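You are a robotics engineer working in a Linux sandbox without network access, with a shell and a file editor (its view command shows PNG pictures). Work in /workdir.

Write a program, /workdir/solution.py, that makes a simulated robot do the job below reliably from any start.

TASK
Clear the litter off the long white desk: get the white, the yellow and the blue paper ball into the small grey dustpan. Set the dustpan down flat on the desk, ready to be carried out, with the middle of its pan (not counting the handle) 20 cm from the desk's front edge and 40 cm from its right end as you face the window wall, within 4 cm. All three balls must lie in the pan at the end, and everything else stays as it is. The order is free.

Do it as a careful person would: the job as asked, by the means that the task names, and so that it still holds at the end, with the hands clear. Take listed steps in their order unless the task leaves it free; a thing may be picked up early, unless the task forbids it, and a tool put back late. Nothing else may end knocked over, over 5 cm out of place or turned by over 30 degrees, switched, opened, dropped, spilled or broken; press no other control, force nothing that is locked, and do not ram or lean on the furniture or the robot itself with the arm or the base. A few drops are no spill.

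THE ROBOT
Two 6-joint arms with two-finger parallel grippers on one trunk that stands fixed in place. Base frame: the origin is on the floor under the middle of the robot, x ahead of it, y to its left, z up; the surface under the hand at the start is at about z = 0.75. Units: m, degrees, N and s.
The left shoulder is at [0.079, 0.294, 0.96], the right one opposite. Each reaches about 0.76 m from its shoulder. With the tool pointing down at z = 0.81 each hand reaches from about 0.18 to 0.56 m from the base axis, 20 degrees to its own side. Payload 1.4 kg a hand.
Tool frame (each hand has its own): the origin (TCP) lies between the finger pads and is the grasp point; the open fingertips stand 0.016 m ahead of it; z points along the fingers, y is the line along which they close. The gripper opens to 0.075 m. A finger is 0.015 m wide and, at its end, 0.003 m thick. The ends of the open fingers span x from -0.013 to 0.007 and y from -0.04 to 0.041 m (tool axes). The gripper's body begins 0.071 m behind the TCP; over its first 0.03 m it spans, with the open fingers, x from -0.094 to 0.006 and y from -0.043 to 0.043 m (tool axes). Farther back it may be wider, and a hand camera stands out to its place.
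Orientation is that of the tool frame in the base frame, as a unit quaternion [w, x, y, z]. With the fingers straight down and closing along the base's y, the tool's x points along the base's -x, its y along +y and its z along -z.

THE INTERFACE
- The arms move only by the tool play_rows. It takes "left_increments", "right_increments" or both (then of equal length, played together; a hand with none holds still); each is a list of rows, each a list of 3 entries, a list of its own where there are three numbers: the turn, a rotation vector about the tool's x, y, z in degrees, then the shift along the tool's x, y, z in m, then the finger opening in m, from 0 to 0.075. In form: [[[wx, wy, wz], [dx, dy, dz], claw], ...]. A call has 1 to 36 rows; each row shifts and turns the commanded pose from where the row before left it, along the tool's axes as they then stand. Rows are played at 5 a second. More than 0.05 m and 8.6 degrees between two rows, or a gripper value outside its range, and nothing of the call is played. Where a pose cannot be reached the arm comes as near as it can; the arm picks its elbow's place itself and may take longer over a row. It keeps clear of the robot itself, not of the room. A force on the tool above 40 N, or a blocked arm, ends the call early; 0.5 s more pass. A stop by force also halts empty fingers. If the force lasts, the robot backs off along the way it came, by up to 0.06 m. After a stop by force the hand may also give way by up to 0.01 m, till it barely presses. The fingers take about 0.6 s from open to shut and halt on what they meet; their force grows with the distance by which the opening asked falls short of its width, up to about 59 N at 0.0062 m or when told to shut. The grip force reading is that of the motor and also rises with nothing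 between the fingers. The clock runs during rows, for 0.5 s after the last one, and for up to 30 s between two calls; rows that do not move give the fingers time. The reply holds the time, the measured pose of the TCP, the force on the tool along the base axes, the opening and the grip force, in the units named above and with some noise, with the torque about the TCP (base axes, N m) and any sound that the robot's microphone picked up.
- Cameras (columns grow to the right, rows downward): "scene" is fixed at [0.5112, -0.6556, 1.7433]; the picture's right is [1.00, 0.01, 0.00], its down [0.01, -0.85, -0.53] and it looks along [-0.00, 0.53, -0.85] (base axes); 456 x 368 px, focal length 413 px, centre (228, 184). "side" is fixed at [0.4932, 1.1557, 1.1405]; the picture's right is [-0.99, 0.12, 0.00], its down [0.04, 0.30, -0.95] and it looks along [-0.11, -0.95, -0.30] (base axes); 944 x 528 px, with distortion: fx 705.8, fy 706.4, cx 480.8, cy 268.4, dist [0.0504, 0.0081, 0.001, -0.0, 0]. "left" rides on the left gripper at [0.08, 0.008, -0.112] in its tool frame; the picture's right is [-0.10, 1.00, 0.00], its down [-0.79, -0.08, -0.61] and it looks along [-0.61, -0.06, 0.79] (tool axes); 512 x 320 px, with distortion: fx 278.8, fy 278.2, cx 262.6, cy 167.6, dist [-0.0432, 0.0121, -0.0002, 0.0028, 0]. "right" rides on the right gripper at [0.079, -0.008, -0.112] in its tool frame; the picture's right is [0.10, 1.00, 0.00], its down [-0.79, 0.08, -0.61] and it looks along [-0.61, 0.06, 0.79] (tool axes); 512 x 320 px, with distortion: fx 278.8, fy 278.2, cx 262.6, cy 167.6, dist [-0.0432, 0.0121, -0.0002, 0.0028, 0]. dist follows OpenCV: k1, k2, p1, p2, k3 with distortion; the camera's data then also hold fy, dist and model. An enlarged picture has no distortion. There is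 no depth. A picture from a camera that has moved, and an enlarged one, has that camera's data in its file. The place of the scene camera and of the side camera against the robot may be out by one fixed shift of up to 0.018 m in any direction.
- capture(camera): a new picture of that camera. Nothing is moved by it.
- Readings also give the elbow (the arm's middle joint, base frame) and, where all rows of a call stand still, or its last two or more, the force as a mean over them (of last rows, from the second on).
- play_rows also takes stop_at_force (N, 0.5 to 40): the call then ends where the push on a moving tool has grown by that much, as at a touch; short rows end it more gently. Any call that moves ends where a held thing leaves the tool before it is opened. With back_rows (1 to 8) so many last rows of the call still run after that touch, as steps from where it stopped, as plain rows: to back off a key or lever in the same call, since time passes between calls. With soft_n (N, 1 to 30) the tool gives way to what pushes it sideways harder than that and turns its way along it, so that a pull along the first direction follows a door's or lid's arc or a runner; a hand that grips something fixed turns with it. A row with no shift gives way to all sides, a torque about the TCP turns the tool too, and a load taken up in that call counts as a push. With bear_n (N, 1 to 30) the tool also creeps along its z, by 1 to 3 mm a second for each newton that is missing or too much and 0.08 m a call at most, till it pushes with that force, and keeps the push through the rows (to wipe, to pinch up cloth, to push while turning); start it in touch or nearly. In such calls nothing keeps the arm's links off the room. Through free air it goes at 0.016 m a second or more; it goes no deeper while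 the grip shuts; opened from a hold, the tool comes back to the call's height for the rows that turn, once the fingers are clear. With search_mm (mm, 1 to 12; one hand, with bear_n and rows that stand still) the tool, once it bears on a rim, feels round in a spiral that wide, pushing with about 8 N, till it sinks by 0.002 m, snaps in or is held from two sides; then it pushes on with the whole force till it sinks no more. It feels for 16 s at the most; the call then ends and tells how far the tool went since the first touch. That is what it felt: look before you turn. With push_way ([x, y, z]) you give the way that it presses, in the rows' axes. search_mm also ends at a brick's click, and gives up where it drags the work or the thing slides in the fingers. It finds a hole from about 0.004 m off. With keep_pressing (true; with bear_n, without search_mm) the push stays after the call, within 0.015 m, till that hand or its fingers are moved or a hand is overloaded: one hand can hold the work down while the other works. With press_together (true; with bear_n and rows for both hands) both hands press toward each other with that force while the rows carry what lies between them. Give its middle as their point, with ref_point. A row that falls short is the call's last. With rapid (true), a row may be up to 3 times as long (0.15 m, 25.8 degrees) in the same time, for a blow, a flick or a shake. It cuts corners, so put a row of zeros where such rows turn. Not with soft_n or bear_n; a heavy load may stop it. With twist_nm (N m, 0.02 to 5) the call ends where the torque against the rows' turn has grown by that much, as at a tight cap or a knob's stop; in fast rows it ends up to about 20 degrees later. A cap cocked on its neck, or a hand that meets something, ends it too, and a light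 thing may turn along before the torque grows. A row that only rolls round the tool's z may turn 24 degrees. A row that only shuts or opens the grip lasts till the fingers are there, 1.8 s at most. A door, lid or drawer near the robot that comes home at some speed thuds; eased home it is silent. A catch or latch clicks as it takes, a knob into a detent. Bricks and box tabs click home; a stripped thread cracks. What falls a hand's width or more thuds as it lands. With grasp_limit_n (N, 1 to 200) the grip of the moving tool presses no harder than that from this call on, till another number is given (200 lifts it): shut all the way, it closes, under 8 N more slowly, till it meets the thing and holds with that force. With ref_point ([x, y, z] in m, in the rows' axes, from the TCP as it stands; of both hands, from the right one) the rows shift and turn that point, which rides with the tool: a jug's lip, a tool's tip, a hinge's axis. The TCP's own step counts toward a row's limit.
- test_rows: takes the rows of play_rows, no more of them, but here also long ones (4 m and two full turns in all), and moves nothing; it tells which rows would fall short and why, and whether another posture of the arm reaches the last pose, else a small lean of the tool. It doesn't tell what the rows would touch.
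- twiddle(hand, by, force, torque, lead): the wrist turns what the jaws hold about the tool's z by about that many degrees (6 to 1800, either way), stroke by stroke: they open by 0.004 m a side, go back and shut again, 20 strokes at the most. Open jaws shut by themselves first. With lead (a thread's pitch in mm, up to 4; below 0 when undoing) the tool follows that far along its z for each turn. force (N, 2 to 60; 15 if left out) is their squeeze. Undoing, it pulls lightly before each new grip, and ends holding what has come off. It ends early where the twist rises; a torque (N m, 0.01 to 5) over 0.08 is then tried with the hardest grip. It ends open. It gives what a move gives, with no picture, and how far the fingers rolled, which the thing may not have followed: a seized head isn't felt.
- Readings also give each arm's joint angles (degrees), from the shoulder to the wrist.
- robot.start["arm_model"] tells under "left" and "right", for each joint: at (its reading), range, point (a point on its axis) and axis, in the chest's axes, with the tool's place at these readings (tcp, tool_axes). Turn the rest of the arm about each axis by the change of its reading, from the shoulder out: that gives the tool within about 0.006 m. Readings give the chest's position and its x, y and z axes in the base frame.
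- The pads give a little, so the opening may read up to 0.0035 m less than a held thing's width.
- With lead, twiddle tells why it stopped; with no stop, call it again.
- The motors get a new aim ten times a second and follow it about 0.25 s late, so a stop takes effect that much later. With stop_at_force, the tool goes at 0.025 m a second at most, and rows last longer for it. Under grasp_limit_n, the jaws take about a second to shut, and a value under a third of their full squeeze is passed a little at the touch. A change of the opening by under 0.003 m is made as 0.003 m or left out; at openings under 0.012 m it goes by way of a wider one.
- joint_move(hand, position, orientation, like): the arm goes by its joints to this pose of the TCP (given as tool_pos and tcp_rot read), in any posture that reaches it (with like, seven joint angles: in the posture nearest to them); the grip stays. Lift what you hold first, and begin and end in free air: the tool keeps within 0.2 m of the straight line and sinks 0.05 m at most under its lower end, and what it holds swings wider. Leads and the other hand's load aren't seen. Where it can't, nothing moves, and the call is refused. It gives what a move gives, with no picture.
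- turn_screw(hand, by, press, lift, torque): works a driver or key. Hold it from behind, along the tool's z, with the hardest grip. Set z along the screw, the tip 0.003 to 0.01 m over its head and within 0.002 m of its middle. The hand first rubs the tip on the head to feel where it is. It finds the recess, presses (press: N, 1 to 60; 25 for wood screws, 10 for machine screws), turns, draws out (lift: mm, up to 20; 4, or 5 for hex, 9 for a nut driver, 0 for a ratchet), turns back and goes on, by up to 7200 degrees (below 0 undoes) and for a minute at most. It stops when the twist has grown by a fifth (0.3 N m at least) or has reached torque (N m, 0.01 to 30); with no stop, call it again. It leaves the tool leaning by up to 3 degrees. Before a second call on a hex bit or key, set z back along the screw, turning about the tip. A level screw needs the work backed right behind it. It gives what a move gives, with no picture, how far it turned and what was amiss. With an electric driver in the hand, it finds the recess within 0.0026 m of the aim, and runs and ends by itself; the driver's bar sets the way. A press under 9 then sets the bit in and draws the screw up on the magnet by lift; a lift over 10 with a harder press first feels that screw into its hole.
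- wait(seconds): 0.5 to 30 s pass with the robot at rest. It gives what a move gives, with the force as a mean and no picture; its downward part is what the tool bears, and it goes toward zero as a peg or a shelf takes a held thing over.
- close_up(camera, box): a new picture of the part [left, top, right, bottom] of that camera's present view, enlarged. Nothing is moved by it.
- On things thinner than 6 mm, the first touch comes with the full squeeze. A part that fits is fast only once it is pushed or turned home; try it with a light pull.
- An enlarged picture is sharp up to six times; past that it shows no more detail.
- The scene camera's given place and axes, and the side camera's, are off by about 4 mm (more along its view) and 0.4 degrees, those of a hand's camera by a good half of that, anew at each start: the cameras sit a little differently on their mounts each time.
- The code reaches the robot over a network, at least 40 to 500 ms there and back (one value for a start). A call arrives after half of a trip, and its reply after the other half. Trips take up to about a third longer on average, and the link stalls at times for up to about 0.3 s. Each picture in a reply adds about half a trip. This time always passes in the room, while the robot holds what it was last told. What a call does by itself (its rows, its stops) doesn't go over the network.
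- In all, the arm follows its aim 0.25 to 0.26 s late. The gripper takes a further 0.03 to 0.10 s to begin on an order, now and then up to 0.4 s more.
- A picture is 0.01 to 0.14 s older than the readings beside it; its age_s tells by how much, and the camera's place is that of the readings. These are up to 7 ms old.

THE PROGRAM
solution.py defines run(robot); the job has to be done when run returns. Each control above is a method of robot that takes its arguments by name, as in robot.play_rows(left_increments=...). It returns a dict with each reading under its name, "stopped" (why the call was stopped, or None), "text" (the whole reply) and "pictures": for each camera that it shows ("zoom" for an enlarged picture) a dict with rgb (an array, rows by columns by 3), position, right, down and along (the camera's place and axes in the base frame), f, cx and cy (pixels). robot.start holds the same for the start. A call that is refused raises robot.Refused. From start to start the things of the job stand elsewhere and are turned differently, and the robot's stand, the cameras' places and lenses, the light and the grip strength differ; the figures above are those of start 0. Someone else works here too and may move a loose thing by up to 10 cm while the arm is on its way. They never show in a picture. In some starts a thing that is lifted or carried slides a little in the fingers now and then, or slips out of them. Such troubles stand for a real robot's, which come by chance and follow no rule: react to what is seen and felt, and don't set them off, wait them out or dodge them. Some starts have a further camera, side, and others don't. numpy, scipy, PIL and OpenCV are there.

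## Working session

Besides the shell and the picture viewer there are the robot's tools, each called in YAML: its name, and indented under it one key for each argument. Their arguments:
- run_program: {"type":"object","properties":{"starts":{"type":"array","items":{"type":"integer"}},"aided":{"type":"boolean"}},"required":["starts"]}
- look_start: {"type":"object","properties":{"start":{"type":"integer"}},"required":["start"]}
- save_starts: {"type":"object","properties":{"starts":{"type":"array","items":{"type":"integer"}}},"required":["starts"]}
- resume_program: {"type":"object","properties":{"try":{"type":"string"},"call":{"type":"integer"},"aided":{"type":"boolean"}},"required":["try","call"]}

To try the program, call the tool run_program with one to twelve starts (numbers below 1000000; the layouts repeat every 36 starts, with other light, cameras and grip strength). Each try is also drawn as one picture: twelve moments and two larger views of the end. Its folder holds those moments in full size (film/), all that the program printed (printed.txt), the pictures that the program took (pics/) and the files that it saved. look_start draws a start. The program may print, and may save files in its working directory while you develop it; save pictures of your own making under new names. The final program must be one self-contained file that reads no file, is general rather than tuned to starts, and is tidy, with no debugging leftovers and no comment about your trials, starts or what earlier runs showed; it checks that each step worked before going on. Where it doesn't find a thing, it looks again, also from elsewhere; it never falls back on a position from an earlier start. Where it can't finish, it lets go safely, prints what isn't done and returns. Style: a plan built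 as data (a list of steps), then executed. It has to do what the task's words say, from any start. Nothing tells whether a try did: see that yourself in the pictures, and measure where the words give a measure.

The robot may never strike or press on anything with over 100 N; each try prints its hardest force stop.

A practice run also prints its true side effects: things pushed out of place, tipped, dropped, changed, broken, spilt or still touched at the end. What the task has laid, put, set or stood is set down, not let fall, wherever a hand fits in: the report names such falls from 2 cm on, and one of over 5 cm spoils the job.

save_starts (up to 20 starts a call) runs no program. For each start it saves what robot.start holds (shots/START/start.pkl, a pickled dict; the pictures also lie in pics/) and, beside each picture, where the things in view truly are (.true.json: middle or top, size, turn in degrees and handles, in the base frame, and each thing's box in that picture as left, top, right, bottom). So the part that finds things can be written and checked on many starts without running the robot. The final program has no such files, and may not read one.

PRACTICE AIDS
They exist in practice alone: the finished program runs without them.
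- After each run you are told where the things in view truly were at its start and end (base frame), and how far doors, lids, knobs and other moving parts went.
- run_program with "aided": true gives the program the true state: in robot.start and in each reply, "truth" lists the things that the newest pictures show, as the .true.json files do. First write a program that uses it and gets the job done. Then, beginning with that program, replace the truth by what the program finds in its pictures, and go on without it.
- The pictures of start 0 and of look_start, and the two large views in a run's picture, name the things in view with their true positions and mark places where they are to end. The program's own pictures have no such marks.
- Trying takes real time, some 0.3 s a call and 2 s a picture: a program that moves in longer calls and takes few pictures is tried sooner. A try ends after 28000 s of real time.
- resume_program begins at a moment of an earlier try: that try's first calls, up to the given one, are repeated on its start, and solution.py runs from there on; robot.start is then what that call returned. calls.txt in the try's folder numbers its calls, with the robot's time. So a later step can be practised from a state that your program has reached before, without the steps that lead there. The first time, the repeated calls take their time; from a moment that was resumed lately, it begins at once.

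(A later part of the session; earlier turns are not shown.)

```bash
cd /workdir && sed -n 1,420p solution.py
```

```text
"""Sets a dustpan at its place on the desk and puts three paper balls into it.

The right hand carries the pan by its handle and leaves it with its mouth toward the litter. Each ball is then
picked up by the nearer hand and set down inside. The scene camera finds things and checks the results; the hand
cameras guide the last centimetres and stand in where the scene camera sees nothing.
"""
from collections import Counter, namedtuple
from functools import partial
from itertools import product

import cv2
import numpy as np
from scipy.optimize import least_squares
from scipy.spatial.transform import Rotation as Rot

UP = np.array([0.0, 0.0, 1.0])
DESK_Z = 0.75
FROM_FRONT, FROM_END = 0.20, 0.40
COLOURS = ("white", "yellow", "blue")
BALL_R = 0.018
BALL_Z = DESK_Z + 0.016
# Where a ball is to lie in the tool's frame, and how much farther along the camera's ray to reach for it:
# by the hand's tilt, and by the number of earlier grips on that ball.
IN_HAND = np.array([0.0, 0.0, 0.003])
TILTS, REACH_BY_TILT = (14, 28, 37, 49), (-0.003, -0.008, -0.007, 0.005)
REACH_BY_GRIPS = (0.0, 0.004, -0.005, 0.008)
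SKEW_LEVER = 0.3
OPEN = 0.075

# The pan's frame: origin on the desk under its floor, x toward the lip. Wire models hold the left half.
PAN_WIRES = [((-0.083, 0.000, 0.047), (-0.083, 0.119, 0.047)), ((-0.083, 0.119, 0.047), (-0.032, 0.120, 0.047)),
             ((-0.032, 0.120, 0.047), (0.122, 0.122, 0.008)), ((0.134, 0.000, 0.000), (0.134, 0.119, 0.000)),
             ((0.092, 0.000, 0.008), (0.092, 0.115, 0.008)), ((-0.090, 0.010, 0.047), (-0.200, 0.011, 0.047))]
PAN_MIDDLE = np.array([0.007, 0.0, 0.0])
PAN_GRIP = np.array([-0.130, 0.0, 0.0])
PAN_GATE = np.array([0.190, 0.0, 0.0])
PAN_SPOTS = np.array([[0.014, -0.046, 0.0], [-0.004, 0.012, 0.0], [0.020, 0.062, 0.0]])
PAN_YAW = 90.0
GRIP_HEIGHT = 0.041
# The handle and the back wall beside it, about PAN_GRIP.
HANDLE_WIRES = [((0.047, 0.012, 0.047), (0.047, 0.050, 0.047)), ((0.049, 0.012, 0.000), (0.049, 0.050, 0.000)),
                ((0.040, 0.010, 0.047), (-0.065, 0.011, 0.047))]

Fit = namedtuple("Fit", "score place yaw")
Corner = namedtuple("Corner", "place slopes lengths")
Sighting = namedtuple("Sighting", "score place ray")
View = namedtuple("View", "pos rot eye ray spread")
Step = namedtuple("Step", "aim done act tries")


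class Setback(Exception):
    """An action did not go as meant; the hand is to let go and the desk to be surveyed anew."""


def ramp(x, lo, hi):
    """0 at lo, 1 at hi, linear in between."""
    return np.clip((x - lo) / (hi - lo), 0.0, 1.0)


def turn(degrees):
    return Rot.from_euler("z", degrees, degrees=True).as_matrix()


def wrap(degrees):
    return (degrees + 180) % 360 - 180


def apart(a, b):
    """The level distance between two points."""
    return float(np.hypot(a[0] - b[0], a[1] - b[1]))


def at_height(point, z):
    return np.array([point[0], point[1], z])


# ---------------------------------------------------------------------------------------------------- seeing

def blur(image, sigma):
    return cv2.GaussianBlur(image, (0, 0), sigma)


class Picture:
    """A picture with its camera's geometry. Colours are kept as ratios to the desk's own."""

    def __init__(self, data, shift=0.0, hidden=()):
        self.position = np.array(data["position"], float) + shift
        self.axes = np.array([data["right"], data["down"], data["along"]], float)
        self.focal = np.array([data["f"], data.get("fy", data["f"])], float)
        self.centre = np.array([data["cx"], data["cy"]], float) - 0.5
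        self.dist = np.array(data.get("dist", np.zeros(5)), float)
        rgb = np.asarray(data["rgb"], np.float32) + 4
        self.size = np.array(rgb.shape[1::-1])
        self.clear = np.ones(rgb.shape[:2], np.float32)
        for hull in hidden:
            cv2.fillConvexPoly(self.clear, cv2.convexHull(self.pixels(hull).astype(np.int32)), 0.0)
        pale = rgb[(rgb.min(2) > 0.65 * rgb.max(2)) & (self.clear > 0)][::7]
        desk = np.median(pale[pale[:, 1] >= np.median(pale[:, 1])], axis=0) if len(pale) else np.float32(255)
        self.ratio = rgb / desk

    def pixels(self, points):
        c = (np.asarray(points, float) - self.position) @ self.axes.T
        x, y = np.moveaxis(c[..., :2] / np.maximum(c[..., 2:], 1e-3), -1, 0)
        k1, k2, p1, p2, k3 = self.dist
        r2 = np.minimum(x * x + y * y, 2.0)
        gain = 1 + r2 * (k1 + r2 * (k2 + r2 * k3))
        bent = np.stack([x * gain + 2 * p1 * x * y + p2 * (r2 + 2 * x * x),
                         y * gain + 2 * p2 * x * y + p1 * (r2 + 2 * y * y)], -1)
        return bent * self.focal + self.centre

    def ray(self, pixel):
        flat = cv2.undistortPoints(((pixel - self.centre) / self.focal).reshape(1, 1, 2), np.eye(3), self.dist)
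        ray = np.append(flat, 1.0) @ self.axes
        return ray / np.linalg.norm(ray)

    def on_plane(self, ray, z):
        return self.position + ray * (z - self.position[2]) / min(ray[2], -0.02)

    def lightness(self, points):
        """The median lightness at some points, as a ratio to the desk's."""
        u, v = np.clip(self.pixels(points), 0, self.size - 1).astype(int).T
        return float(np.median(self.ratio[v, u, 1]))

    def box(self, point, reach):
        """The part (left, top, right, bottom) that shows a point's surroundings, or None."""
        middle = self.pixels(point)
        half = reach * self.focal[0] / max((point - self.position) @ self.axes[2], 0.05)
        low, high = np.maximum(middle - half, 0).astype(int), np.minimum(middle + half, self.size).astype(int)
        return low.tolist() + high.tolist() if (high - low).min() > 24 else None

    def top_view(self, xs, ys, z):
        """The picture laid onto a level plane (rows: x, columns: y), as log colours and edges.

        An edge is a complex number x + iy of size 0 to 1 that points to the lighter side.
        """
        where = self.pixels(np.stack(np.broadcast_arrays(xs[:, None], ys[None, :], z), -1)).astype(np.float32)
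        colour = np.log(blur(self.ratio, 0.9))
        light = np.ascontiguousarray(colour[..., 1])
        steep = np.hypot(cv2.Sobel(light, -1, 1, 0), cv2.Sobel(light, -1, 0, 1)) / 8
        grain = np.median(steep[self.clear > 0])
        strength = (ramp(steep, grain, 2 * grain + 0.035) * self.clear).astype(np.float32)
        strength[[0, 1, -2, -1]] = strength[:, [0, 1, -2, -1]] = 0
        colour = cv2.remap(colour, where, None, cv2.INTER_LINEAR, borderMode=cv2.BORDER_REPLICATE)
        rise_x, rise_y = np.gradient(colour[..., 1])
        rise = rise_x + 1j * rise_y
        return colour, cv2.remap(strength, where, None, cv2.INTER_LINEAR) * rise / (np.abs(rise) + 1e-6)


def match_wires(picture, wires, near, reach, yaws, cell):
    """Slides and turns a wire model over the desk and gives its best fit to the picture's edges."""
    points, headings = [], []
    for a, b in np.concatenate([np.array(wires) * [1, mirror, 1] for mirror in (1, -1)]):
        count = max(2, round(np.linalg.norm(b - a) / (4.5 * cell)))
        points += [a + (b - a) * (i + 0.5) / count for i in range(count)]
        headings += [np.arctan2(b[1] - a[1], b[0] - a[0])] * count
    points, headings, storey = np.array(points), np.array(headings), 0.0078
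    levels = np.round(points[:, 2] / storey).astype(int)
    n, rim = int(reach / cell), int(np.linalg.norm(points, axis=1).max() / cell) + 2
    steps = np.arange(-n - rim, n + rim + 1) * cell
    fields = {}
    for level in set(levels):
        edges = picture.top_view(near[0] + steps, near[1] + steps, DESK_Z + level * storey)[1]
        lines = -edges ** 2 / (np.abs(edges) + 1e-6)
        fields[level] = [blur(part.astype(np.float32), 0.8) for part in (lines.real, lines.imag)]
    fits = []
    for yaw in yaws:
        score = np.zeros((2 * n + 1, 2 * n + 1), np.float32)
        cells = np.round(points @ turn(yaw).T / cell).astype(int) + rim
        for (i, j, _), level, angle in zip(cells, levels, 2 * (headings + np.radians(yaw))):
            for field, weight in zip(fields[level], (np.cos(angle), np.sin(angle))):
                score += np.float32(weight) * field[i:i + 2 * n + 1, j:j + 2 * n + 1]
        i, j = np.unravel_index(score.argmax(), score.shape)
        place = at_height(near, DESK_Z) + cell * np.array([i - n, j - n, 0])
        fits.append(Fit(float(score[i, j]) / len(points), place, yaw))
    return max(fits, key=lambda fit: fit.score)


def find_pan(picture, near, reach):
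    rough = match_wires(picture, PAN_WIRES, near, reach, range(-180, 180, 4), 0.0035)
    return match_wires(picture, PAN_WIRES, rough.place, 0.015, rough.yaw + np.arange(-4, 4.1, 0.5), 0.0015)


def edge_runs(votes):
    """For each cell, the best sum of votes along a nearly level line from there to the right, and its slope."""
    best, slopes = np.full(votes.shape, -np.inf, np.float32), np.zeros(votes.shape)
    for slope in np.linspace(-0.16, 0.16, 64):
        shear = np.array([[1, 0, 0], [slope, 1, -slope * votes.shape[1] / 2]])
        level = cv2.warpAffine(votes, shear, votes.shape[::-1], flags=cv2.INTER_LINEAR | cv2.WARP_INVERSE_MAP)
        runs = cv2.warpAffine(np.cumsum(level[:, ::-1], 1)[:, ::-1].copy(), shear, votes.shape[::-1])
        slopes[runs > best] = slope
        best = np.maximum(best, runs)
    return best, slopes


def find_corner(picture, x_range, y_range, cell):
    """The desk's front right corner, with the slopes and the seen lengths of its front edge and its end."""
    xs, ys = np.arange(*x_range, cell), np.arange(*y_range, cell)
    colour, edges = picture.top_view(xs, ys, DESK_Z)
    white = ramp(colour[..., 1], -1.1, -0.6) * ramp(np.abs(colour[..., 0] - colour[..., 2]), 0.3, 0.2)
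    bare = blur((white * (1 - np.abs(edges))).astype(np.float32), 1.5)
    inset = round(0.018 / cell)
    runs = []
    for rise, desk in ((edges.real, bare), (edges.imag.T, bare.T)):
        votes = blur((np.maximum(rise, 0) ** 2 * np.roll(desk, -inset, 0)).astype(np.float32), 0.8)
        runs.append(edge_runs(cell * (votes - 0.12 * np.roll(desk, inset, 0) - 0.03)))
    (front, front_slopes), (end, end_slopes) = runs
    i, j = np.unravel_index((front + end.T).argmax(), front.shape)
    return Corner(np.array([xs[i], ys[j], DESK_Z]), (front_slopes[i, j], end_slopes[j, i]), (front[i, j], end[j, i]))


def disc(radius, inner=-1.0):
    """A filter that takes the mean over a disc or ring."""
    n = int(np.ceil(radius)) + 1
    r = np.hypot(*np.mgrid[-n:n + 1, -n:n + 1])
    kernel = (ramp(r, radius + 0.5, radius - 0.5) * ramp(r, inner - 0.5, inner + 0.5)).astype(np.float32)
    return lambda image: cv2.filter2D(image.astype(np.float32), -1, kernel / kernel.sum(),
                                      borderType=cv2.BORDER_CONSTANT)


def oval(size):
    return cv2.getStructuringElement(cv2.MORPH_ELLIPSE, (size, size))


def paper_map(ratio, colour, ground):
    """How much each pixel looks like crumpled paper of a colour, lighter than a ground (0 to 1); its creases' run."""
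    log = np.log(blur(np.maximum(ratio, 0.01), 0.7))
    light, red, blue = log[..., 1], blur(log[..., 0] - log[..., 1], 0.8), blur(log[..., 2] - log[..., 1], 0.8)
    fine = light - blur(light, 2.5)
    slope = (cv2.Sobel(fine, -1, 1, 0) + 1j * cv2.Sobel(fine, -1, 0, 1)) / 8
    floor = np.clip(2 * np.percentile(np.abs(slope), 25), 0.014, 0.022)
    creases = ramp(np.abs(slope), floor, floor + 0.012).astype(np.float32)
    run = creases * np.exp(2j * np.angle(slope))
    creases = cv2.morphologyEx(creases, cv2.MORPH_CLOSE, oval(5))
    if colour == "yellow":
        hue = ramp(blue, -0.28, -0.45) * ramp(red, -0.04, 0.04) * ramp(red, 0.32, 0.22)
    elif colour == "blue":
        hue = ramp(blue - red, 0.07, 0.16) * ramp(blue - red, 0.62, 0.45) * ramp(blue, -0.02, 0.03)
    else:
        hue = ramp(blue - red, 0.13, 0.06) * ramp(blue - red, -0.24, -0.14) * ramp(np.abs(red + blue), 0.2, 0.1)
        hue = cv2.erode((hue * ramp(light, -1.25, -0.85)).astype(np.float32), np.ones((3, 3)))
    return hue * ramp(light - np.log(ground), -0.15, 0.12) * creases, run


def without_stain(paper, ratio):
    """A paper map rid of a pinkish stain on the desk and of that stain's thin rim."""
    log = np.log(blur(np.maximum(ratio, 0.01), 0.7))
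    pink = blur(log @ np.float32([1, -1.6, 0.6]), 0.8)
    desk = (np.abs(log[..., 0] - log[..., 2]) < 0.2) & (log[..., 1] > -0.7)
    paper = paper * ramp(pink - (np.median(pink[desk]) if desk.any() else 0), 0.03, 0.012)
    return cv2.morphologyEx(paper.astype(np.float32), cv2.MORPH_OPEN, oval(9))


def find_balls(picture, colour, near, reach, ground=0.22):
    """Ball-sized round patches of crumpled paper within reach of a point, the best first."""
    box = picture.box(near, reach + 4 * BALL_R)
    if box is None:
        return []
    radius = BALL_R * picture.focal[0] / np.linalg.norm(near - picture.position)
    scale = min(14.0 / radius, 1.8)
    ratio, clear = (cv2.resize(image[box[1]:box[3], box[0]:box[2]], None, fx=scale, fy=scale,
                               interpolation=cv2.INTER_AREA if scale < 1 else cv2.INTER_CUBIC)
                    for image in (picture.ratio, picture.clear))
    paper, run = paper_map(ratio, colour, ground)
    papers, close = [paper * np.clip(clear, 0, 1)], reach < 0.1
    if close and colour == "white":
        papers.append(0.9 * without_stain(papers[0], ratio))
    rows, cols = np.mgrid[:paper.shape[0], :paper.shape[1]]
    found = []
    for paper, size in product(papers, radius * scale * 1.17 ** np.arange(-2, 4)):
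        core, whole, ring = disc(0.9 * size), disc(1.15 * size), disc(1.7 * size, 1.2 * size)
        one_way = np.hypot(core(run.real), core(run.imag)) / (core(np.abs(run)) + 1e-3)
        score = (core(paper) - ring(paper)) * ramp(one_way, 0.6, 0.3)
        moments = np.dstack([whole(paper * k) for k in (cols, rows, 1)])
        for v, u in zip(*np.nonzero((score > 0.3) & (score == cv2.dilate(score, np.ones((9, 9)))))):
            ray = picture.ray((moments[v, u, :2] / moments[v, u, 2] + 0.5) / scale - 0.5 + box[:2])
            if np.linalg.norm(np.cross(near - picture.position, ray)) < reach:
                place = picture.on_plane(ray, near[2])
                distance = np.linalg.norm((near if close else place) - picture.position)
                across = size / scale * distance / picture.focal[0] / BALL_R
                fitting = ramp(across, 0.65, 0.85) * ramp(across, 1.9, 1.5)
                found.append(Sighting(float(score[v, u] * fitting), place, ray))
    return sorted(found, key=lambda sighting: -sighting.score)


def triangulate(views, guess):
    """Where a ball lies by the arm's readings, and how the hand is turned against them about a point in the forearm.

    Each view holds the hand's position and axes as read, the camera's place and ray in those axes, and how far
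    that ray may be off. Also gives how far the last ray passes from the ball.
    """
    def residuals(x):
        read, skew = x[:3], x[3:]
        back, bend = Rot.from_rotvec(-skew).as_matrix(), np.cross(skew, [0, 0, SKEW_LEVER])
        ball = read + views[-1].rot @ bend
        priors = [(read - at_height(guess, BALL_Z)) / [0.03, 0.03, 0.008], [(ball[2] - BALL_Z) / 0.005], skew / 0.055]
        misses = [np.cross(back @ (view.rot.T @ (ball - view.pos) - bend) - view.eye, view.ray) / view.spread
                  for view in views]
        return np.concatenate(priors + misses)

    fit = least_squares(residuals, np.append(guess, np.zeros(3)), x_scale=0.01)
    return fit.x[:3], Rot.from_rotvec(fit.x[3:]).as_matrix(), np.linalg.norm(fit.fun[-3:]) * views[-1].spread


# ---------------------------------------------------------------------------------------------------- moving

def attitude(azimuth, tilt, yaw=None):
    """Tool axes with the fingers leaning outward along an azimuth, and rolled so that the hand faces a yaw."""
    roll = 0.0 if yaw is None else yaw - azimuth
    return Rot.from_euler("ZYZ", [azimuth, -tilt, roll], degrees=True).as_matrix() @ np.diag([-1.0, 1.0, -1.0])


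def tilt_of(rot):
    return np.degrees(np.arccos(np.clip(-rot[2, 2], -1, 1)))


class Arm:
    """One arm. Its rows are relative, so it keeps account of the commanded pose (aim, aim_rot).

    lean is by how many degrees the hand was last seen to be tilted farther than it reads; offset is where it reads
    a thing to be against where the scene camera sees it.
    """

    def __init__(self, robot, side):
        self.robot, self.side, self.outward = robot, side, 1 if side == "left" else -1
        model, chest = robot.start["arm_model"][side], np.array(robot.start["chest position"])
        joints = [i for i, (low, high) in enumerate(model["range"]) if high > low]
        self.rest, self.limits = (np.radians(np.array(model[key])[joints]) for key in ("at", "range"))
        self.pivots, self.axes = np.array(model["point"])[joints] + chest, np.array(model["axis"])[joints]
        self.rest_pos = np.array(model["tcp"]) + chest
        self.rest_rot = Rot.from_matrix(np.array(model["tool_axes"]).T).as_matrix()
        self.base = self.pivots[0]
        self.read(robot.start)
        self.aim, self.aim_rot, self.opening, self.parked = self.pos, self.rot, OPEN, False
        self.lean, self.offset = 0.0, np.zeros(3)
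        self.eye = self.rot.T @ (robot.start["pictures"][side]["position"] - self.pos)

    def read(self, reply):
        self.pos = np.array(reply[f"{self.side}_tool_pos"])
        self.rot = Rot.from_quat(np.roll(reply[f"{self.side}_tcp_rot"], -1)).as_matrix()
        self.width, self.joints = reply[f"{self.side}_grip_width"], reply[f"{self.side}_joint angles"]

    def azimuth(self, point):
        return np.degrees(np.arctan2(point[1] - self.base[1], point[0] - self.base[0]))

    def swung(self, pos, rot, by):
        """A pose carried that far toward the other arm by the shoulder's swing alone."""
        swing = turn(-self.outward * np.degrees(by / apart(pos, self.base)))
        return self.base + swing @ (pos - self.base), swing @ rot

    def elbow_bend(self, pos, rot):
        """The elbow's angle in degrees at a pose, 0 where the pose is out of reach."""
        angles = self.rest.copy()
        for _ in range(60):
            spin, shift, pivots, axes = np.eye(3), np.zeros(3), [], []
            for axis, pivot, angle in zip(self.axes, self.pivots, angles - self.rest):
                pivots.append(spin @ pivot + shift)
                axes.append(spin @ axis)
                joint = Rot.from_rotvec(axis * angle).as_matrix()
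                spin, shift = spin @ joint, shift + spin @ (pivot - joint @ pivot)
            tool = spin @ self.rest_pos + shift
            error = np.append(pos - tool, 0.3 * Rot.from_matrix(rot @ (spin @ self.rest_rot).T).as_rotvec())
            if np.linalg.norm(error) < 5e-4:
                return np.degrees(angles[2])
            jacobian = np.vstack([np.cross(axes, tool - np.array(pivots)).T, 0.3 * np.array(axes).T])
            change = jacobian.T @ np.linalg.solve(jacobian @ jacobian.T + 1e-4 * np.eye(6), error)
            angles = np.clip(angles + change * min(1, 0.3 / np.abs(change).max()), *(self.limits + [0.03, -0.03]).T)
        return 0.0

    def least_tilt(self, points, bend, yaw=None):
        """The least tilt at which the hand gets to all the points with the elbow bent that far."""
        for tilt in range(0, 58, 2):
            if all(self.elbow_bend(p, attitude(self.azimuth(points[0]), tilt, yaw)) > bend for p in points):
                return tilt
        return 58

    def ball_attitude(self, point):
        """Tool axes for a ball: tilted till the elbow is well bent, but with the hand's camera clear of the desk."""
        wanted = max(self.least_tilt([point], 48) + 4 + max(-self.lean, 0), 14)
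        return attitude(self.azimuth(point), max(min(wanted, 50 - self.lean), self.least_tilt([point], 30)))

    def play(self, rows, **options):
        self.parked = False
        for first in range(0, len(rows), 36):
            reply = self.robot.play_rows(**{f"{self.side}_increments": rows[first:first + 36]}, **options)
            self.read(reply)
            if reply["stopped"]:
                self.aim, self.aim_rot = self.pos, self.rot
                raise Setback(reply["stopped"])
            if any("out of reach" in key for key in reply):
                self.aim, self.aim_rot = self.pos, self.rot

    def still_rows(self, count):
        return [[[0, 0, 0], [0, 0, 0], self.opening]] * count

    def move(self, *poses, step=0.04):
        """Goes straight from pose to pose, by a step a row."""
        rows = []
        for pos, rot in poses:
            way, swing = pos - self.aim, Rot.from_matrix(self.aim_rot.T @ rot).as_rotvec(degrees=True)
            count = int(np.ceil(max(np.linalg.norm(way) / step, np.linalg.norm(swing) / min(8, 200 * step), 1)))
            for i in range(count):
                axes = self.aim_rot @ Rot.from_rotvec(swing * i / count, degrees=True).as_matrix()
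                rows.append([(swing / count).tolist(), (axes.T @ way / count).tolist(), self.opening])
            self.aim, self.aim_rot = pos, rot
        self.play(rows + self.still_rows(1))

    def settle(self, pos, rot, within, step=0.012, tries=4):
        """Brings the readings to a pose, making up for the joints' lag by a bounded lead."""
        for _ in range(tries):
            lead = self.aim - self.pos
            self.move((pos + lead * min(1, 0.03 / (np.linalg.norm(lead) + 1e-6)), rot), step=step)
            if np.linalg.norm(self.pos - pos) < within:
                break

    def fingers(self, opening, **options):
        self.opening = min(opening, OPEN)
        self.play(self.still_rows(2), **options)

    def touch_down(self):
        """Lowers what the hand holds till the desk or the pan bears it."""
```

```bash
cd /workdir && sed -n 420,790p solution.py
```

```text
        """Lowers what the hand holds till the desk or the pan bears it."""
        for _ in range(3):
            before = self.pos
            self.play(self.still_rows(10), bear_n=2, push_way=(self.aim_rot.T @ -UP).tolist())
            self.aim = self.aim + self.pos - before
            if before[2] - self.pos[2] < 0.026:
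                break

    def let_go(self, by):
        """Opens the fingers and lifts them straight off."""
        self.fingers(self.width + by)
        self.move((at_height(self.aim, self.pos[2] + 0.06), self.aim_rot), step=0.015)

    def park(self):
        """Folds the arm to its side, out of the scene camera's way, and puts its account right."""
        if self.parked:
            return
        azimuth = 52 * self.outward
        pos, rot = at_height(self.base + turn(azimuth) @ [0.28, 0, 0], DESK_Z + 0.22), attitude(azimuth, 15)
        self.move((at_height(self.aim, max(self.aim[2], DESK_Z + 0.12)) - 0.03 * self.aim_rot[:, 2], self.aim_rot))
        self.opening = OPEN
        self.move((pos, rot), step=0.048)
        self.read(self.robot.joint_move(hand=self.side, position=pos.tolist(), like=list(self.joints),
                                        orientation=np.roll(Rot.from_matrix(rot).as_quat(), 1).tolist()))
        self.aim, self.aim_rot, self.parked = pos, rot, True

    def recover(self):
        """Sets down whatever the hand still holds and parks."""
        for _ in range(3):
            try:
                if self.opening == 0:
                    self.read(self.robot.wait(seconds=1))
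                    if self.width > 0.01:
                        self.touch_down()
                    self.let_go(0.025)
                return self.park()
            except (Setback, self.robot.Refused) as trouble:
                print(f"The {self.side} arm is held up: {trouble}")

    def look(self):
        """A picture of the hand's camera, taken at rest, with the gripper masked."""
        for _ in range(5):
            data = self.robot.capture(camera=self.side)["pictures"][self.side]
            if np.linalg.norm(self.pos + self.rot @ self.eye - data["position"]) < 0.0015:
                break
            self.read(self.robot.wait(seconds=0.5))
        finger = np.array([[0.010, -0.002, 0.020], [0.010, 0.008, 0.020], [-0.020, -0.003, 0.016],
                           [-0.050, -0.004, -0.070], [0.008, -0.004, -0.070], [0.011, 0.026, -0.065],
                           [-0.030, 0.026, -0.070]]) + [0, self.width / 2, 0]
        body = np.array([[x, y, -0.07] for x in (-0.03, 0.015) for y in (-0.062, 0.0, 0.062)])
        return Picture(data, hidden=[self.pos + part @ self.rot.T for part in (finger, finger * [1, -1, 1], body)])

    def look_outs(self):
        """Pictures of the desk before this arm from above, each with a point in its middle."""
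        for x, y, tilt in ((0.27, 0.13, 8), (0.31, 0.19, 28), (0.31, 0.05, 28)):
            pos = at_height(self.base + [x, -self.outward * y, 0], DESK_Z + 0.21)
            self.move((pos, attitude(0, tilt)), step=0.048)
            picture = self.look()
            yield picture, picture.on_plane(picture.ray(picture.size * [0.5, 0.33]), BALL_Z)


# ---------------------------------------------------------------------------------------------------- the job

class Job:
    """What is known of the desk, the checks on it and the actions. All places are as the arms read them."""

    def __init__(self, robot):
        self.robot = robot
        self.left, self.right = self.arms = Arm(robot, "left"), Arm(robot, "right")
        self.scene_shift = np.zeros(3)
        self.scene = self.pan = self.corner = self.corner_by_hand = None
        self.pan_in_scene = False
        self.close_ups, self.inside = {}, {}
        self.false_leads = {colour: [] for colour in COLOURS}
        self.grips = Counter()
        self.slack = 0.012

    def scene_picture(self):
        return Picture(self.robot.capture(camera="scene")["pictures"]["scene"], self.scene_shift)

    def close_up(self, point, reach):
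        """The scene camera's enlarged picture of a place, taken once a survey; None if it is out of view."""
        box = self.scene.box(point, reach)
        if box is not None and tuple(box) not in self.close_ups:
            data = self.robot.close_up(camera="scene", box=box)["pictures"]["zoom"]
            self.close_ups[tuple(box)] = Picture(data, self.scene_shift)
        return box and self.close_ups[tuple(box)]

    def pan_point(self, local):
        return self.pan.place + turn(self.pan.yaw) @ local

    def in_pan_frame(self, point):
        return (point - self.pan.place) @ turn(self.pan.yaw)

    def on_pan_floor(self, point, margin=0.0):
        x, y, _ = self.in_pan_frame(point)
        return -0.085 < x < 0.062 - margin and abs(y) < 0.115

    def nearer_arm(self, point):
        return min(self.arms, key=lambda arm: apart(point, arm.base))

    def park(self):
        for arm in self.arms:
            arm.recover()

    def survey(self):
        """With both arms out of the way: finds the desk's corner, the pan and the balls in it."""
        self.pan, self.close_ups, self.inside = None, {}, {}
        self.park()
        self.scene = self.scene_picture()
        if self.corner is None or not self.corner_in_scene():
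            self.corner = find_corner(self.scene, (0.05, 0.85), (-0.9, 0.5), 0.003)
        if not self.corner_in_scene() and self.corner_by_hand is None:
            self.corner_by_hand = self.look_at_corner()
        middle = np.array([0.52, -0.1, DESK_Z])
        fits = [find_pan(self.scene, middle, 0.35)]
        self.pan_in_scene = fits[0].score > 0.5
        if not self.pan_in_scene:
            fits += [find_pan(picture, middle, 0.35) for picture, _ in self.right.look_outs()]
            self.park()
        pan = max(fits, key=lambda fit: fit.score)
        if pan.score > 0.28:
            self.pan = pan
            self.inside = self.balls_in(self.close_up(pan.place, 0.22))

    def corner_in_scene(self):
        return min(self.corner.lengths) > 0.22

    def look_at_corner(self):
        """The desk's corner as the right hand sees it, first from high up and then from close above; or None."""
        arm = self.right
        for start in ([0.17, -0.21, 0], [0.21, -0.28, 0], [0.15, -0.17, 0]):
            pos = at_height(arm.base + start, DESK_Z + 0.21)
            for _ in range(2):
                arm.move((pos, attitude(0, 0)))
                corner = find_corner(arm.look(), (0.05, 0.65), (-0.85, -0.25), 0.002)
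                if corner.lengths[1] < 0.08 or not 0.18 < apart(corner.place, arm.base) < 0.48:
                    break
                if pos[2] < DESK_Z + 0.1 and apart(corner.place, pos) < 0.06:
                    self.park()
                    return corner
                pos = corner.place + [0.02, 0.0, 0.085]
        self.park()
        return None

    def goal(self):
        """Where the pan's middle is to be, or None if the desk's edges are not known."""
        (x, y, z), (front, end), lengths = self.corner
        if not self.corner_in_scene():
            if self.corner_by_hand is None:
                return None
            by_hand = self.corner_by_hand
            if lengths[0] > 0.22:
                x, y, end = x + front * (by_hand.place[1] - y), by_hand.place[1], -front
            else:
                (x, y, z), (front, end), _ = by_hand
        dx, dy = np.linalg.solve([[1, -front], [-end, 1]], [FROM_FRONT, FROM_END])
        return np.array([x + dx, y + dy, z])

    def balls_in(self, picture):
        """The places of the balls that a picture shows on the pan's floor, by colour."""
        if not picture:
            return {}
        inside = {}
        ground = picture.lightness([self.pan_point([x, y, 0.004]) for x in np.linspace(-0.03, 0.07, 8)
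                                    for y in np.linspace(-0.09, 0.09, 12)])
        for colour in COLOURS:
            for seen in find_balls(picture, colour, at_height(self.pan.place, BALL_Z + 0.004), 0.15, ground):
                if seen.score > 0.45 and self.on_pan_floor(seen.place):
                    inside[colour] = seen.place
                    break
        return inside

    def desk_views(self, with_hands):
        """Pictures of the desk within reach, from ever other places, each with a point in its middle."""
        for y in (0.16, -0.2):
            middle = np.array([0.53, y, BALL_Z])
            picture = self.close_up(middle, 0.3)
            if picture:
                yield picture, middle
        for arm in self.arms if with_hands else ():
            yield from arm.look_outs()
            arm.park()

    def locate_ball(self, colour, with_hands=True):
        """Where a ball lies outside the pan (or None), and whether it was the scene camera that saw it."""
        best_score, best = 0.58, (None, False)
        for picture, middle in self.desk_views(with_hands) if self.pan else ():
            for seen in find_balls(picture, colour, middle, 0.45):
                x, y, _ = self.in_pan_frame(seen.place)
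                if seen.place[0] < 0.2 or self.on_pan_floor(seen.place, 0.012) or (-0.24 < x < 0 and abs(y) < 0.04):
                    continue
                score = seen.score * ramp(apart(seen.place, self.nearer_arm(seen.place).base), 0.82, 0.68)
                score *= 0.7 + 0.3 * ramp(-seen.ray[2], 0.45, 0.65)
                score *= 0.85 ** sum(apart(seen.place, lead) < 0.04 for lead in self.false_leads[colour])
                if score > best_score:
                    best_score, best = score, (seen.place, picture in self.close_ups.values())
            if best_score > 0.76:
                break
        return best

    def nearest_first(self):
        """The colours in an order in which the hand need not reach over a ball."""
        def distance(colour):
            place, _ = self.locate_ball(colour, with_hands=False)
            return np.inf if place is None else apart(place, self.nearer_arm(place).base)

        return sorted(COLOURS, key=distance)

    def pan_in_place(self):
        goal = self.goal() if self.pan else None
        if goal is None:
            return False
        if apart(self.pan_point(PAN_MIDDLE), goal) > self.slack or abs(wrap(self.pan.yaw - PAN_YAW)) > 20:
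            return False
        self.slack = max(self.slack, 0.018)
        return True

    def ball_in_pan(self, colour):
        return colour in self.inside

    def grip_handle(self):
        """Finds the handle with the right hand's camera and takes it; gives the yaw at which the hand sees it."""
        arm, expected = self.right, self.pan_point(PAN_GRIP)
        handle, lift = self.pan._replace(place=expected), GRIP_HEIGHT * UP
        tilt = arm.least_tilt([expected + lift, expected + lift + 0.1 * UP], 45, self.pan.yaw)
        for height, reach in ((0.11, 0.11), (0.05, 0.035)):
            rot = attitude(arm.azimuth(expected), tilt, handle.yaw)
            arm.move((handle.place + lift + height * (0.6 * UP - 0.4 * rot[:, 2]) + 0.015 * rot[:, 0], rot))
            handle = match_wires(arm.look(), HANDLE_WIRES, handle.place, reach, handle.yaw + np.arange(-16, 17), 0.001)
            if handle.score < 0.35 or apart(handle.place, expected) > (0.055 if self.pan_in_scene else 0.11):
                raise Setback("the dustpan's handle is not where it was")
        if self.pan_in_scene:
            self.scene_shift = self.scene_shift + handle.place - expected
            self.corner = self.corner._replace(place=self.corner.place + handle.place - expected)
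        rot = attitude(arm.azimuth(expected), tilt, handle.yaw)
        arm.settle(handle.place + lift - 0.04 * rot[:, 2], rot, within=0.006)
        arm.settle(handle.place + lift, rot, within=0.004)
        arm.fingers(0, grasp_limit_n=200)
        if not 0.016 < arm.width < 0.036:
            raise Setback("the fingers missed the dustpan's handle")
        return handle, tilt

    def move_pan(self):
        """Carries the pan just over the desk, turning it late on the way and bringing the hand upright."""
        if self.pan is None or self.goal() is None:
            raise Setback("the dustpan or the desk's corner is not in sight")
        arm, lever = self.right, PAN_GRIP - PAN_MIDDLE
        handle, tilt = self.grip_handle()
        middle = at_height(handle.place - turn(self.pan.yaw) @ lever, arm.pos[2])
        way, swing = at_height(self.goal() - middle, 0), wrap(PAN_YAW - self.pan.yaw)
        poses = []
        for part in np.linspace(0, 1, 9):
            pos = middle + part * way + turn(self.pan.yaw + swing * part ** 2) @ lever + 0.014 * UP
            poses.append((pos, attitude(arm.azimuth(pos), tilt * (1 - part), handle.yaw + swing * part ** 2)))
        arm.move(*poses, step=0.015)
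        pos, rot = poses[-1]
        arm.settle(pos - 0.007 * UP, rot, within=0.004)
        arm.touch_down()
        arm.let_go(OPEN)
        self.slack = min(self.slack + 0.002, 0.022)

    def grip_ball(self, arm, colour, guess):
        """Closes in on a ball along the fingers and takes it; gives its place by that arm's readings.

        The ball's distance comes from two views between which only the shoulder swings, and always the same way,
        so that the play in the joints drops out.
        """
        views = []

        def sight(expected, reach, spread):
            picture = arm.look()
            found = find_balls(picture, colour, expected, reach)
            if not found or found[0].score < 0.5:
                self.false_leads[colour].append(guess)
                raise Setback(f"the {colour} ball is not where it was")
            eye = (picture.position - arm.pos) @ arm.rot
            doubt = 1 + 5 * ramp(found[0].score, 0.8, 0.55)
            views.append(View(arm.pos, arm.rot, eye, found[0].ray @ arm.rot, spread * doubt))
            ball, skew, miss = triangulate(views, guess)
            if miss > 0.008:
                raise Setback(f"the {colour} ball has moved")
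            if len(views) > 2:
                arm.lean = tilt_of(arm.rot @ skew) - tilt_of(arm.rot)
            return ball

        rot, arm.opening = arm.ball_attitude(guess), 0.061
        over = [(at_height(guess - 0.19 * rot[:, 2], DESK_Z + 0.19), rot)] if arm.parked else []
        arm.move(*over, (guess + rot @ [0.015, 0, -0.17], rot))
        ball = sight(guess, 0.065, 0.002)
        pos = ball + rot @ [-0.005, 0, -0.095]
        arm.move(arm.swung(pos, rot, 0.085), arm.swung(pos, rot, 0.07), step=0.025)
        sight(ball, 0.04, 0.0008)
        arm.move(arm.swung(pos, rot, 0.035), (pos, rot), step=0.025)
        ball = sight(ball, 0.03, 0.0008)
        rot = arm.ball_attitude(ball)
        arm.move((ball - 0.09 * rot[:, 2], rot), (ball - 0.048 * rot[:, 2] + 0.006 * UP, rot), step=0.012)
        ball = sight(ball, 0.02, 0.001)
        farther = np.interp(tilt_of(rot), TILTS, REACH_BY_TILT)
        farther += REACH_BY_GRIPS[self.grips[colour] % len(REACH_BY_GRIPS)]
        self.grips[colour] += 1
        arm.settle(ball + rot @ (farther * views[-1].ray - IN_HAND), rot, within=0.003, tries=1)
        arm.fingers(0, grasp_limit_n=15)
        if not 0.014 < arm.width < 0.048:
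            raise Setback(f"the fingers missed the {colour} ball")
        return ball

    def free_spot(self):
        """The first spot on the pan's floor with no ball near it, else the freest."""
        def room(spot):
            return min([0.045] + [apart(self.pan_point(spot), ball) for ball in self.inside.values()])

        return max(PAN_SPOTS, key=room)

    def collect(self, colour):
        """Picks a ball up, carries it low through the pan's mouth and sets it down."""
        guess, by_scene = self.locate_ball(colour)
        if guess is None:
            raise Setback(f"the {colour} ball or the dustpan is not in sight")
        arm, spot = self.nearer_arm(guess), self.free_spot()
        (self.right if arm is self.left else self.left).park()
        ball = self.grip_ball(arm, colour, guess)
        if by_scene and apart(ball, guess) < 0.026:
            arm.offset = ball - guess
        offset = at_height(arm.offset, ball[2] - BALL_Z)
        height = 0.045 if self.in_pan_frame(guess)[0] > 0.05 else 0.08
        lifted = arm.pos + height * UP - 0.03 * at_height(arm.rot[:, 2], 0)
        gate = at_height(self.pan_point(PAN_GATE + [0, spot[1] / 2, 0]) + offset, lifted[2])
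        arm.move((lifted, arm.aim_rot), step=0.015)
        arm.move((gate, arm.ball_attitude(gate)), step=0.025)
        pan = find_pan(self.scene_picture(), self.pan.place, 0.14)
        if pan.score > 0.55:
            self.pan = pan
        above = at_height(self.pan_point(spot), BALL_Z + 0.034) + offset
        arm.settle(above, arm.ball_attitude(above), within=0.007, step=0.025)
        if arm.width < 0.01:
            raise Setback(f"the {colour} ball has slipped out")
        arm.touch_down()
        arm.let_go(0.016)


def attempt(job, action):
    try:
        action()
    except (Setback, job.robot.Refused) as trouble:
        print(f"Setback: {trouble}")


def execute(job, plan):
    """Takes up the first step that is not done, and surveys the desk after each action, till none is left."""
    tried = Counter()
    while True:
        step = next((step for step in plan if tried[step.aim] < step.tries and not step.done()), None)
        if step is None:
            return
        tried[step.aim] += 1
        attempt(job, step.act)
        attempt(job, job.survey)


def run(robot):
    job = Job(robot)
    attempt(job, job.survey)
    plan = [Step("set the dustpan at its place", job.pan_in_place, job.move_pan, 8)]
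    plan += [Step(f"put the {colour} ball into the dustpan", partial(job.ball_in_pan, colour),
                  partial(job.collect, colour), 6) for colour in job.nearest_first()]
    execute(job, plan)
    job.park()
    undone = [step.aim for step in plan if not step.done()]
    print("Not done: " + "; ".join(undone) if undone else "Done.")
```

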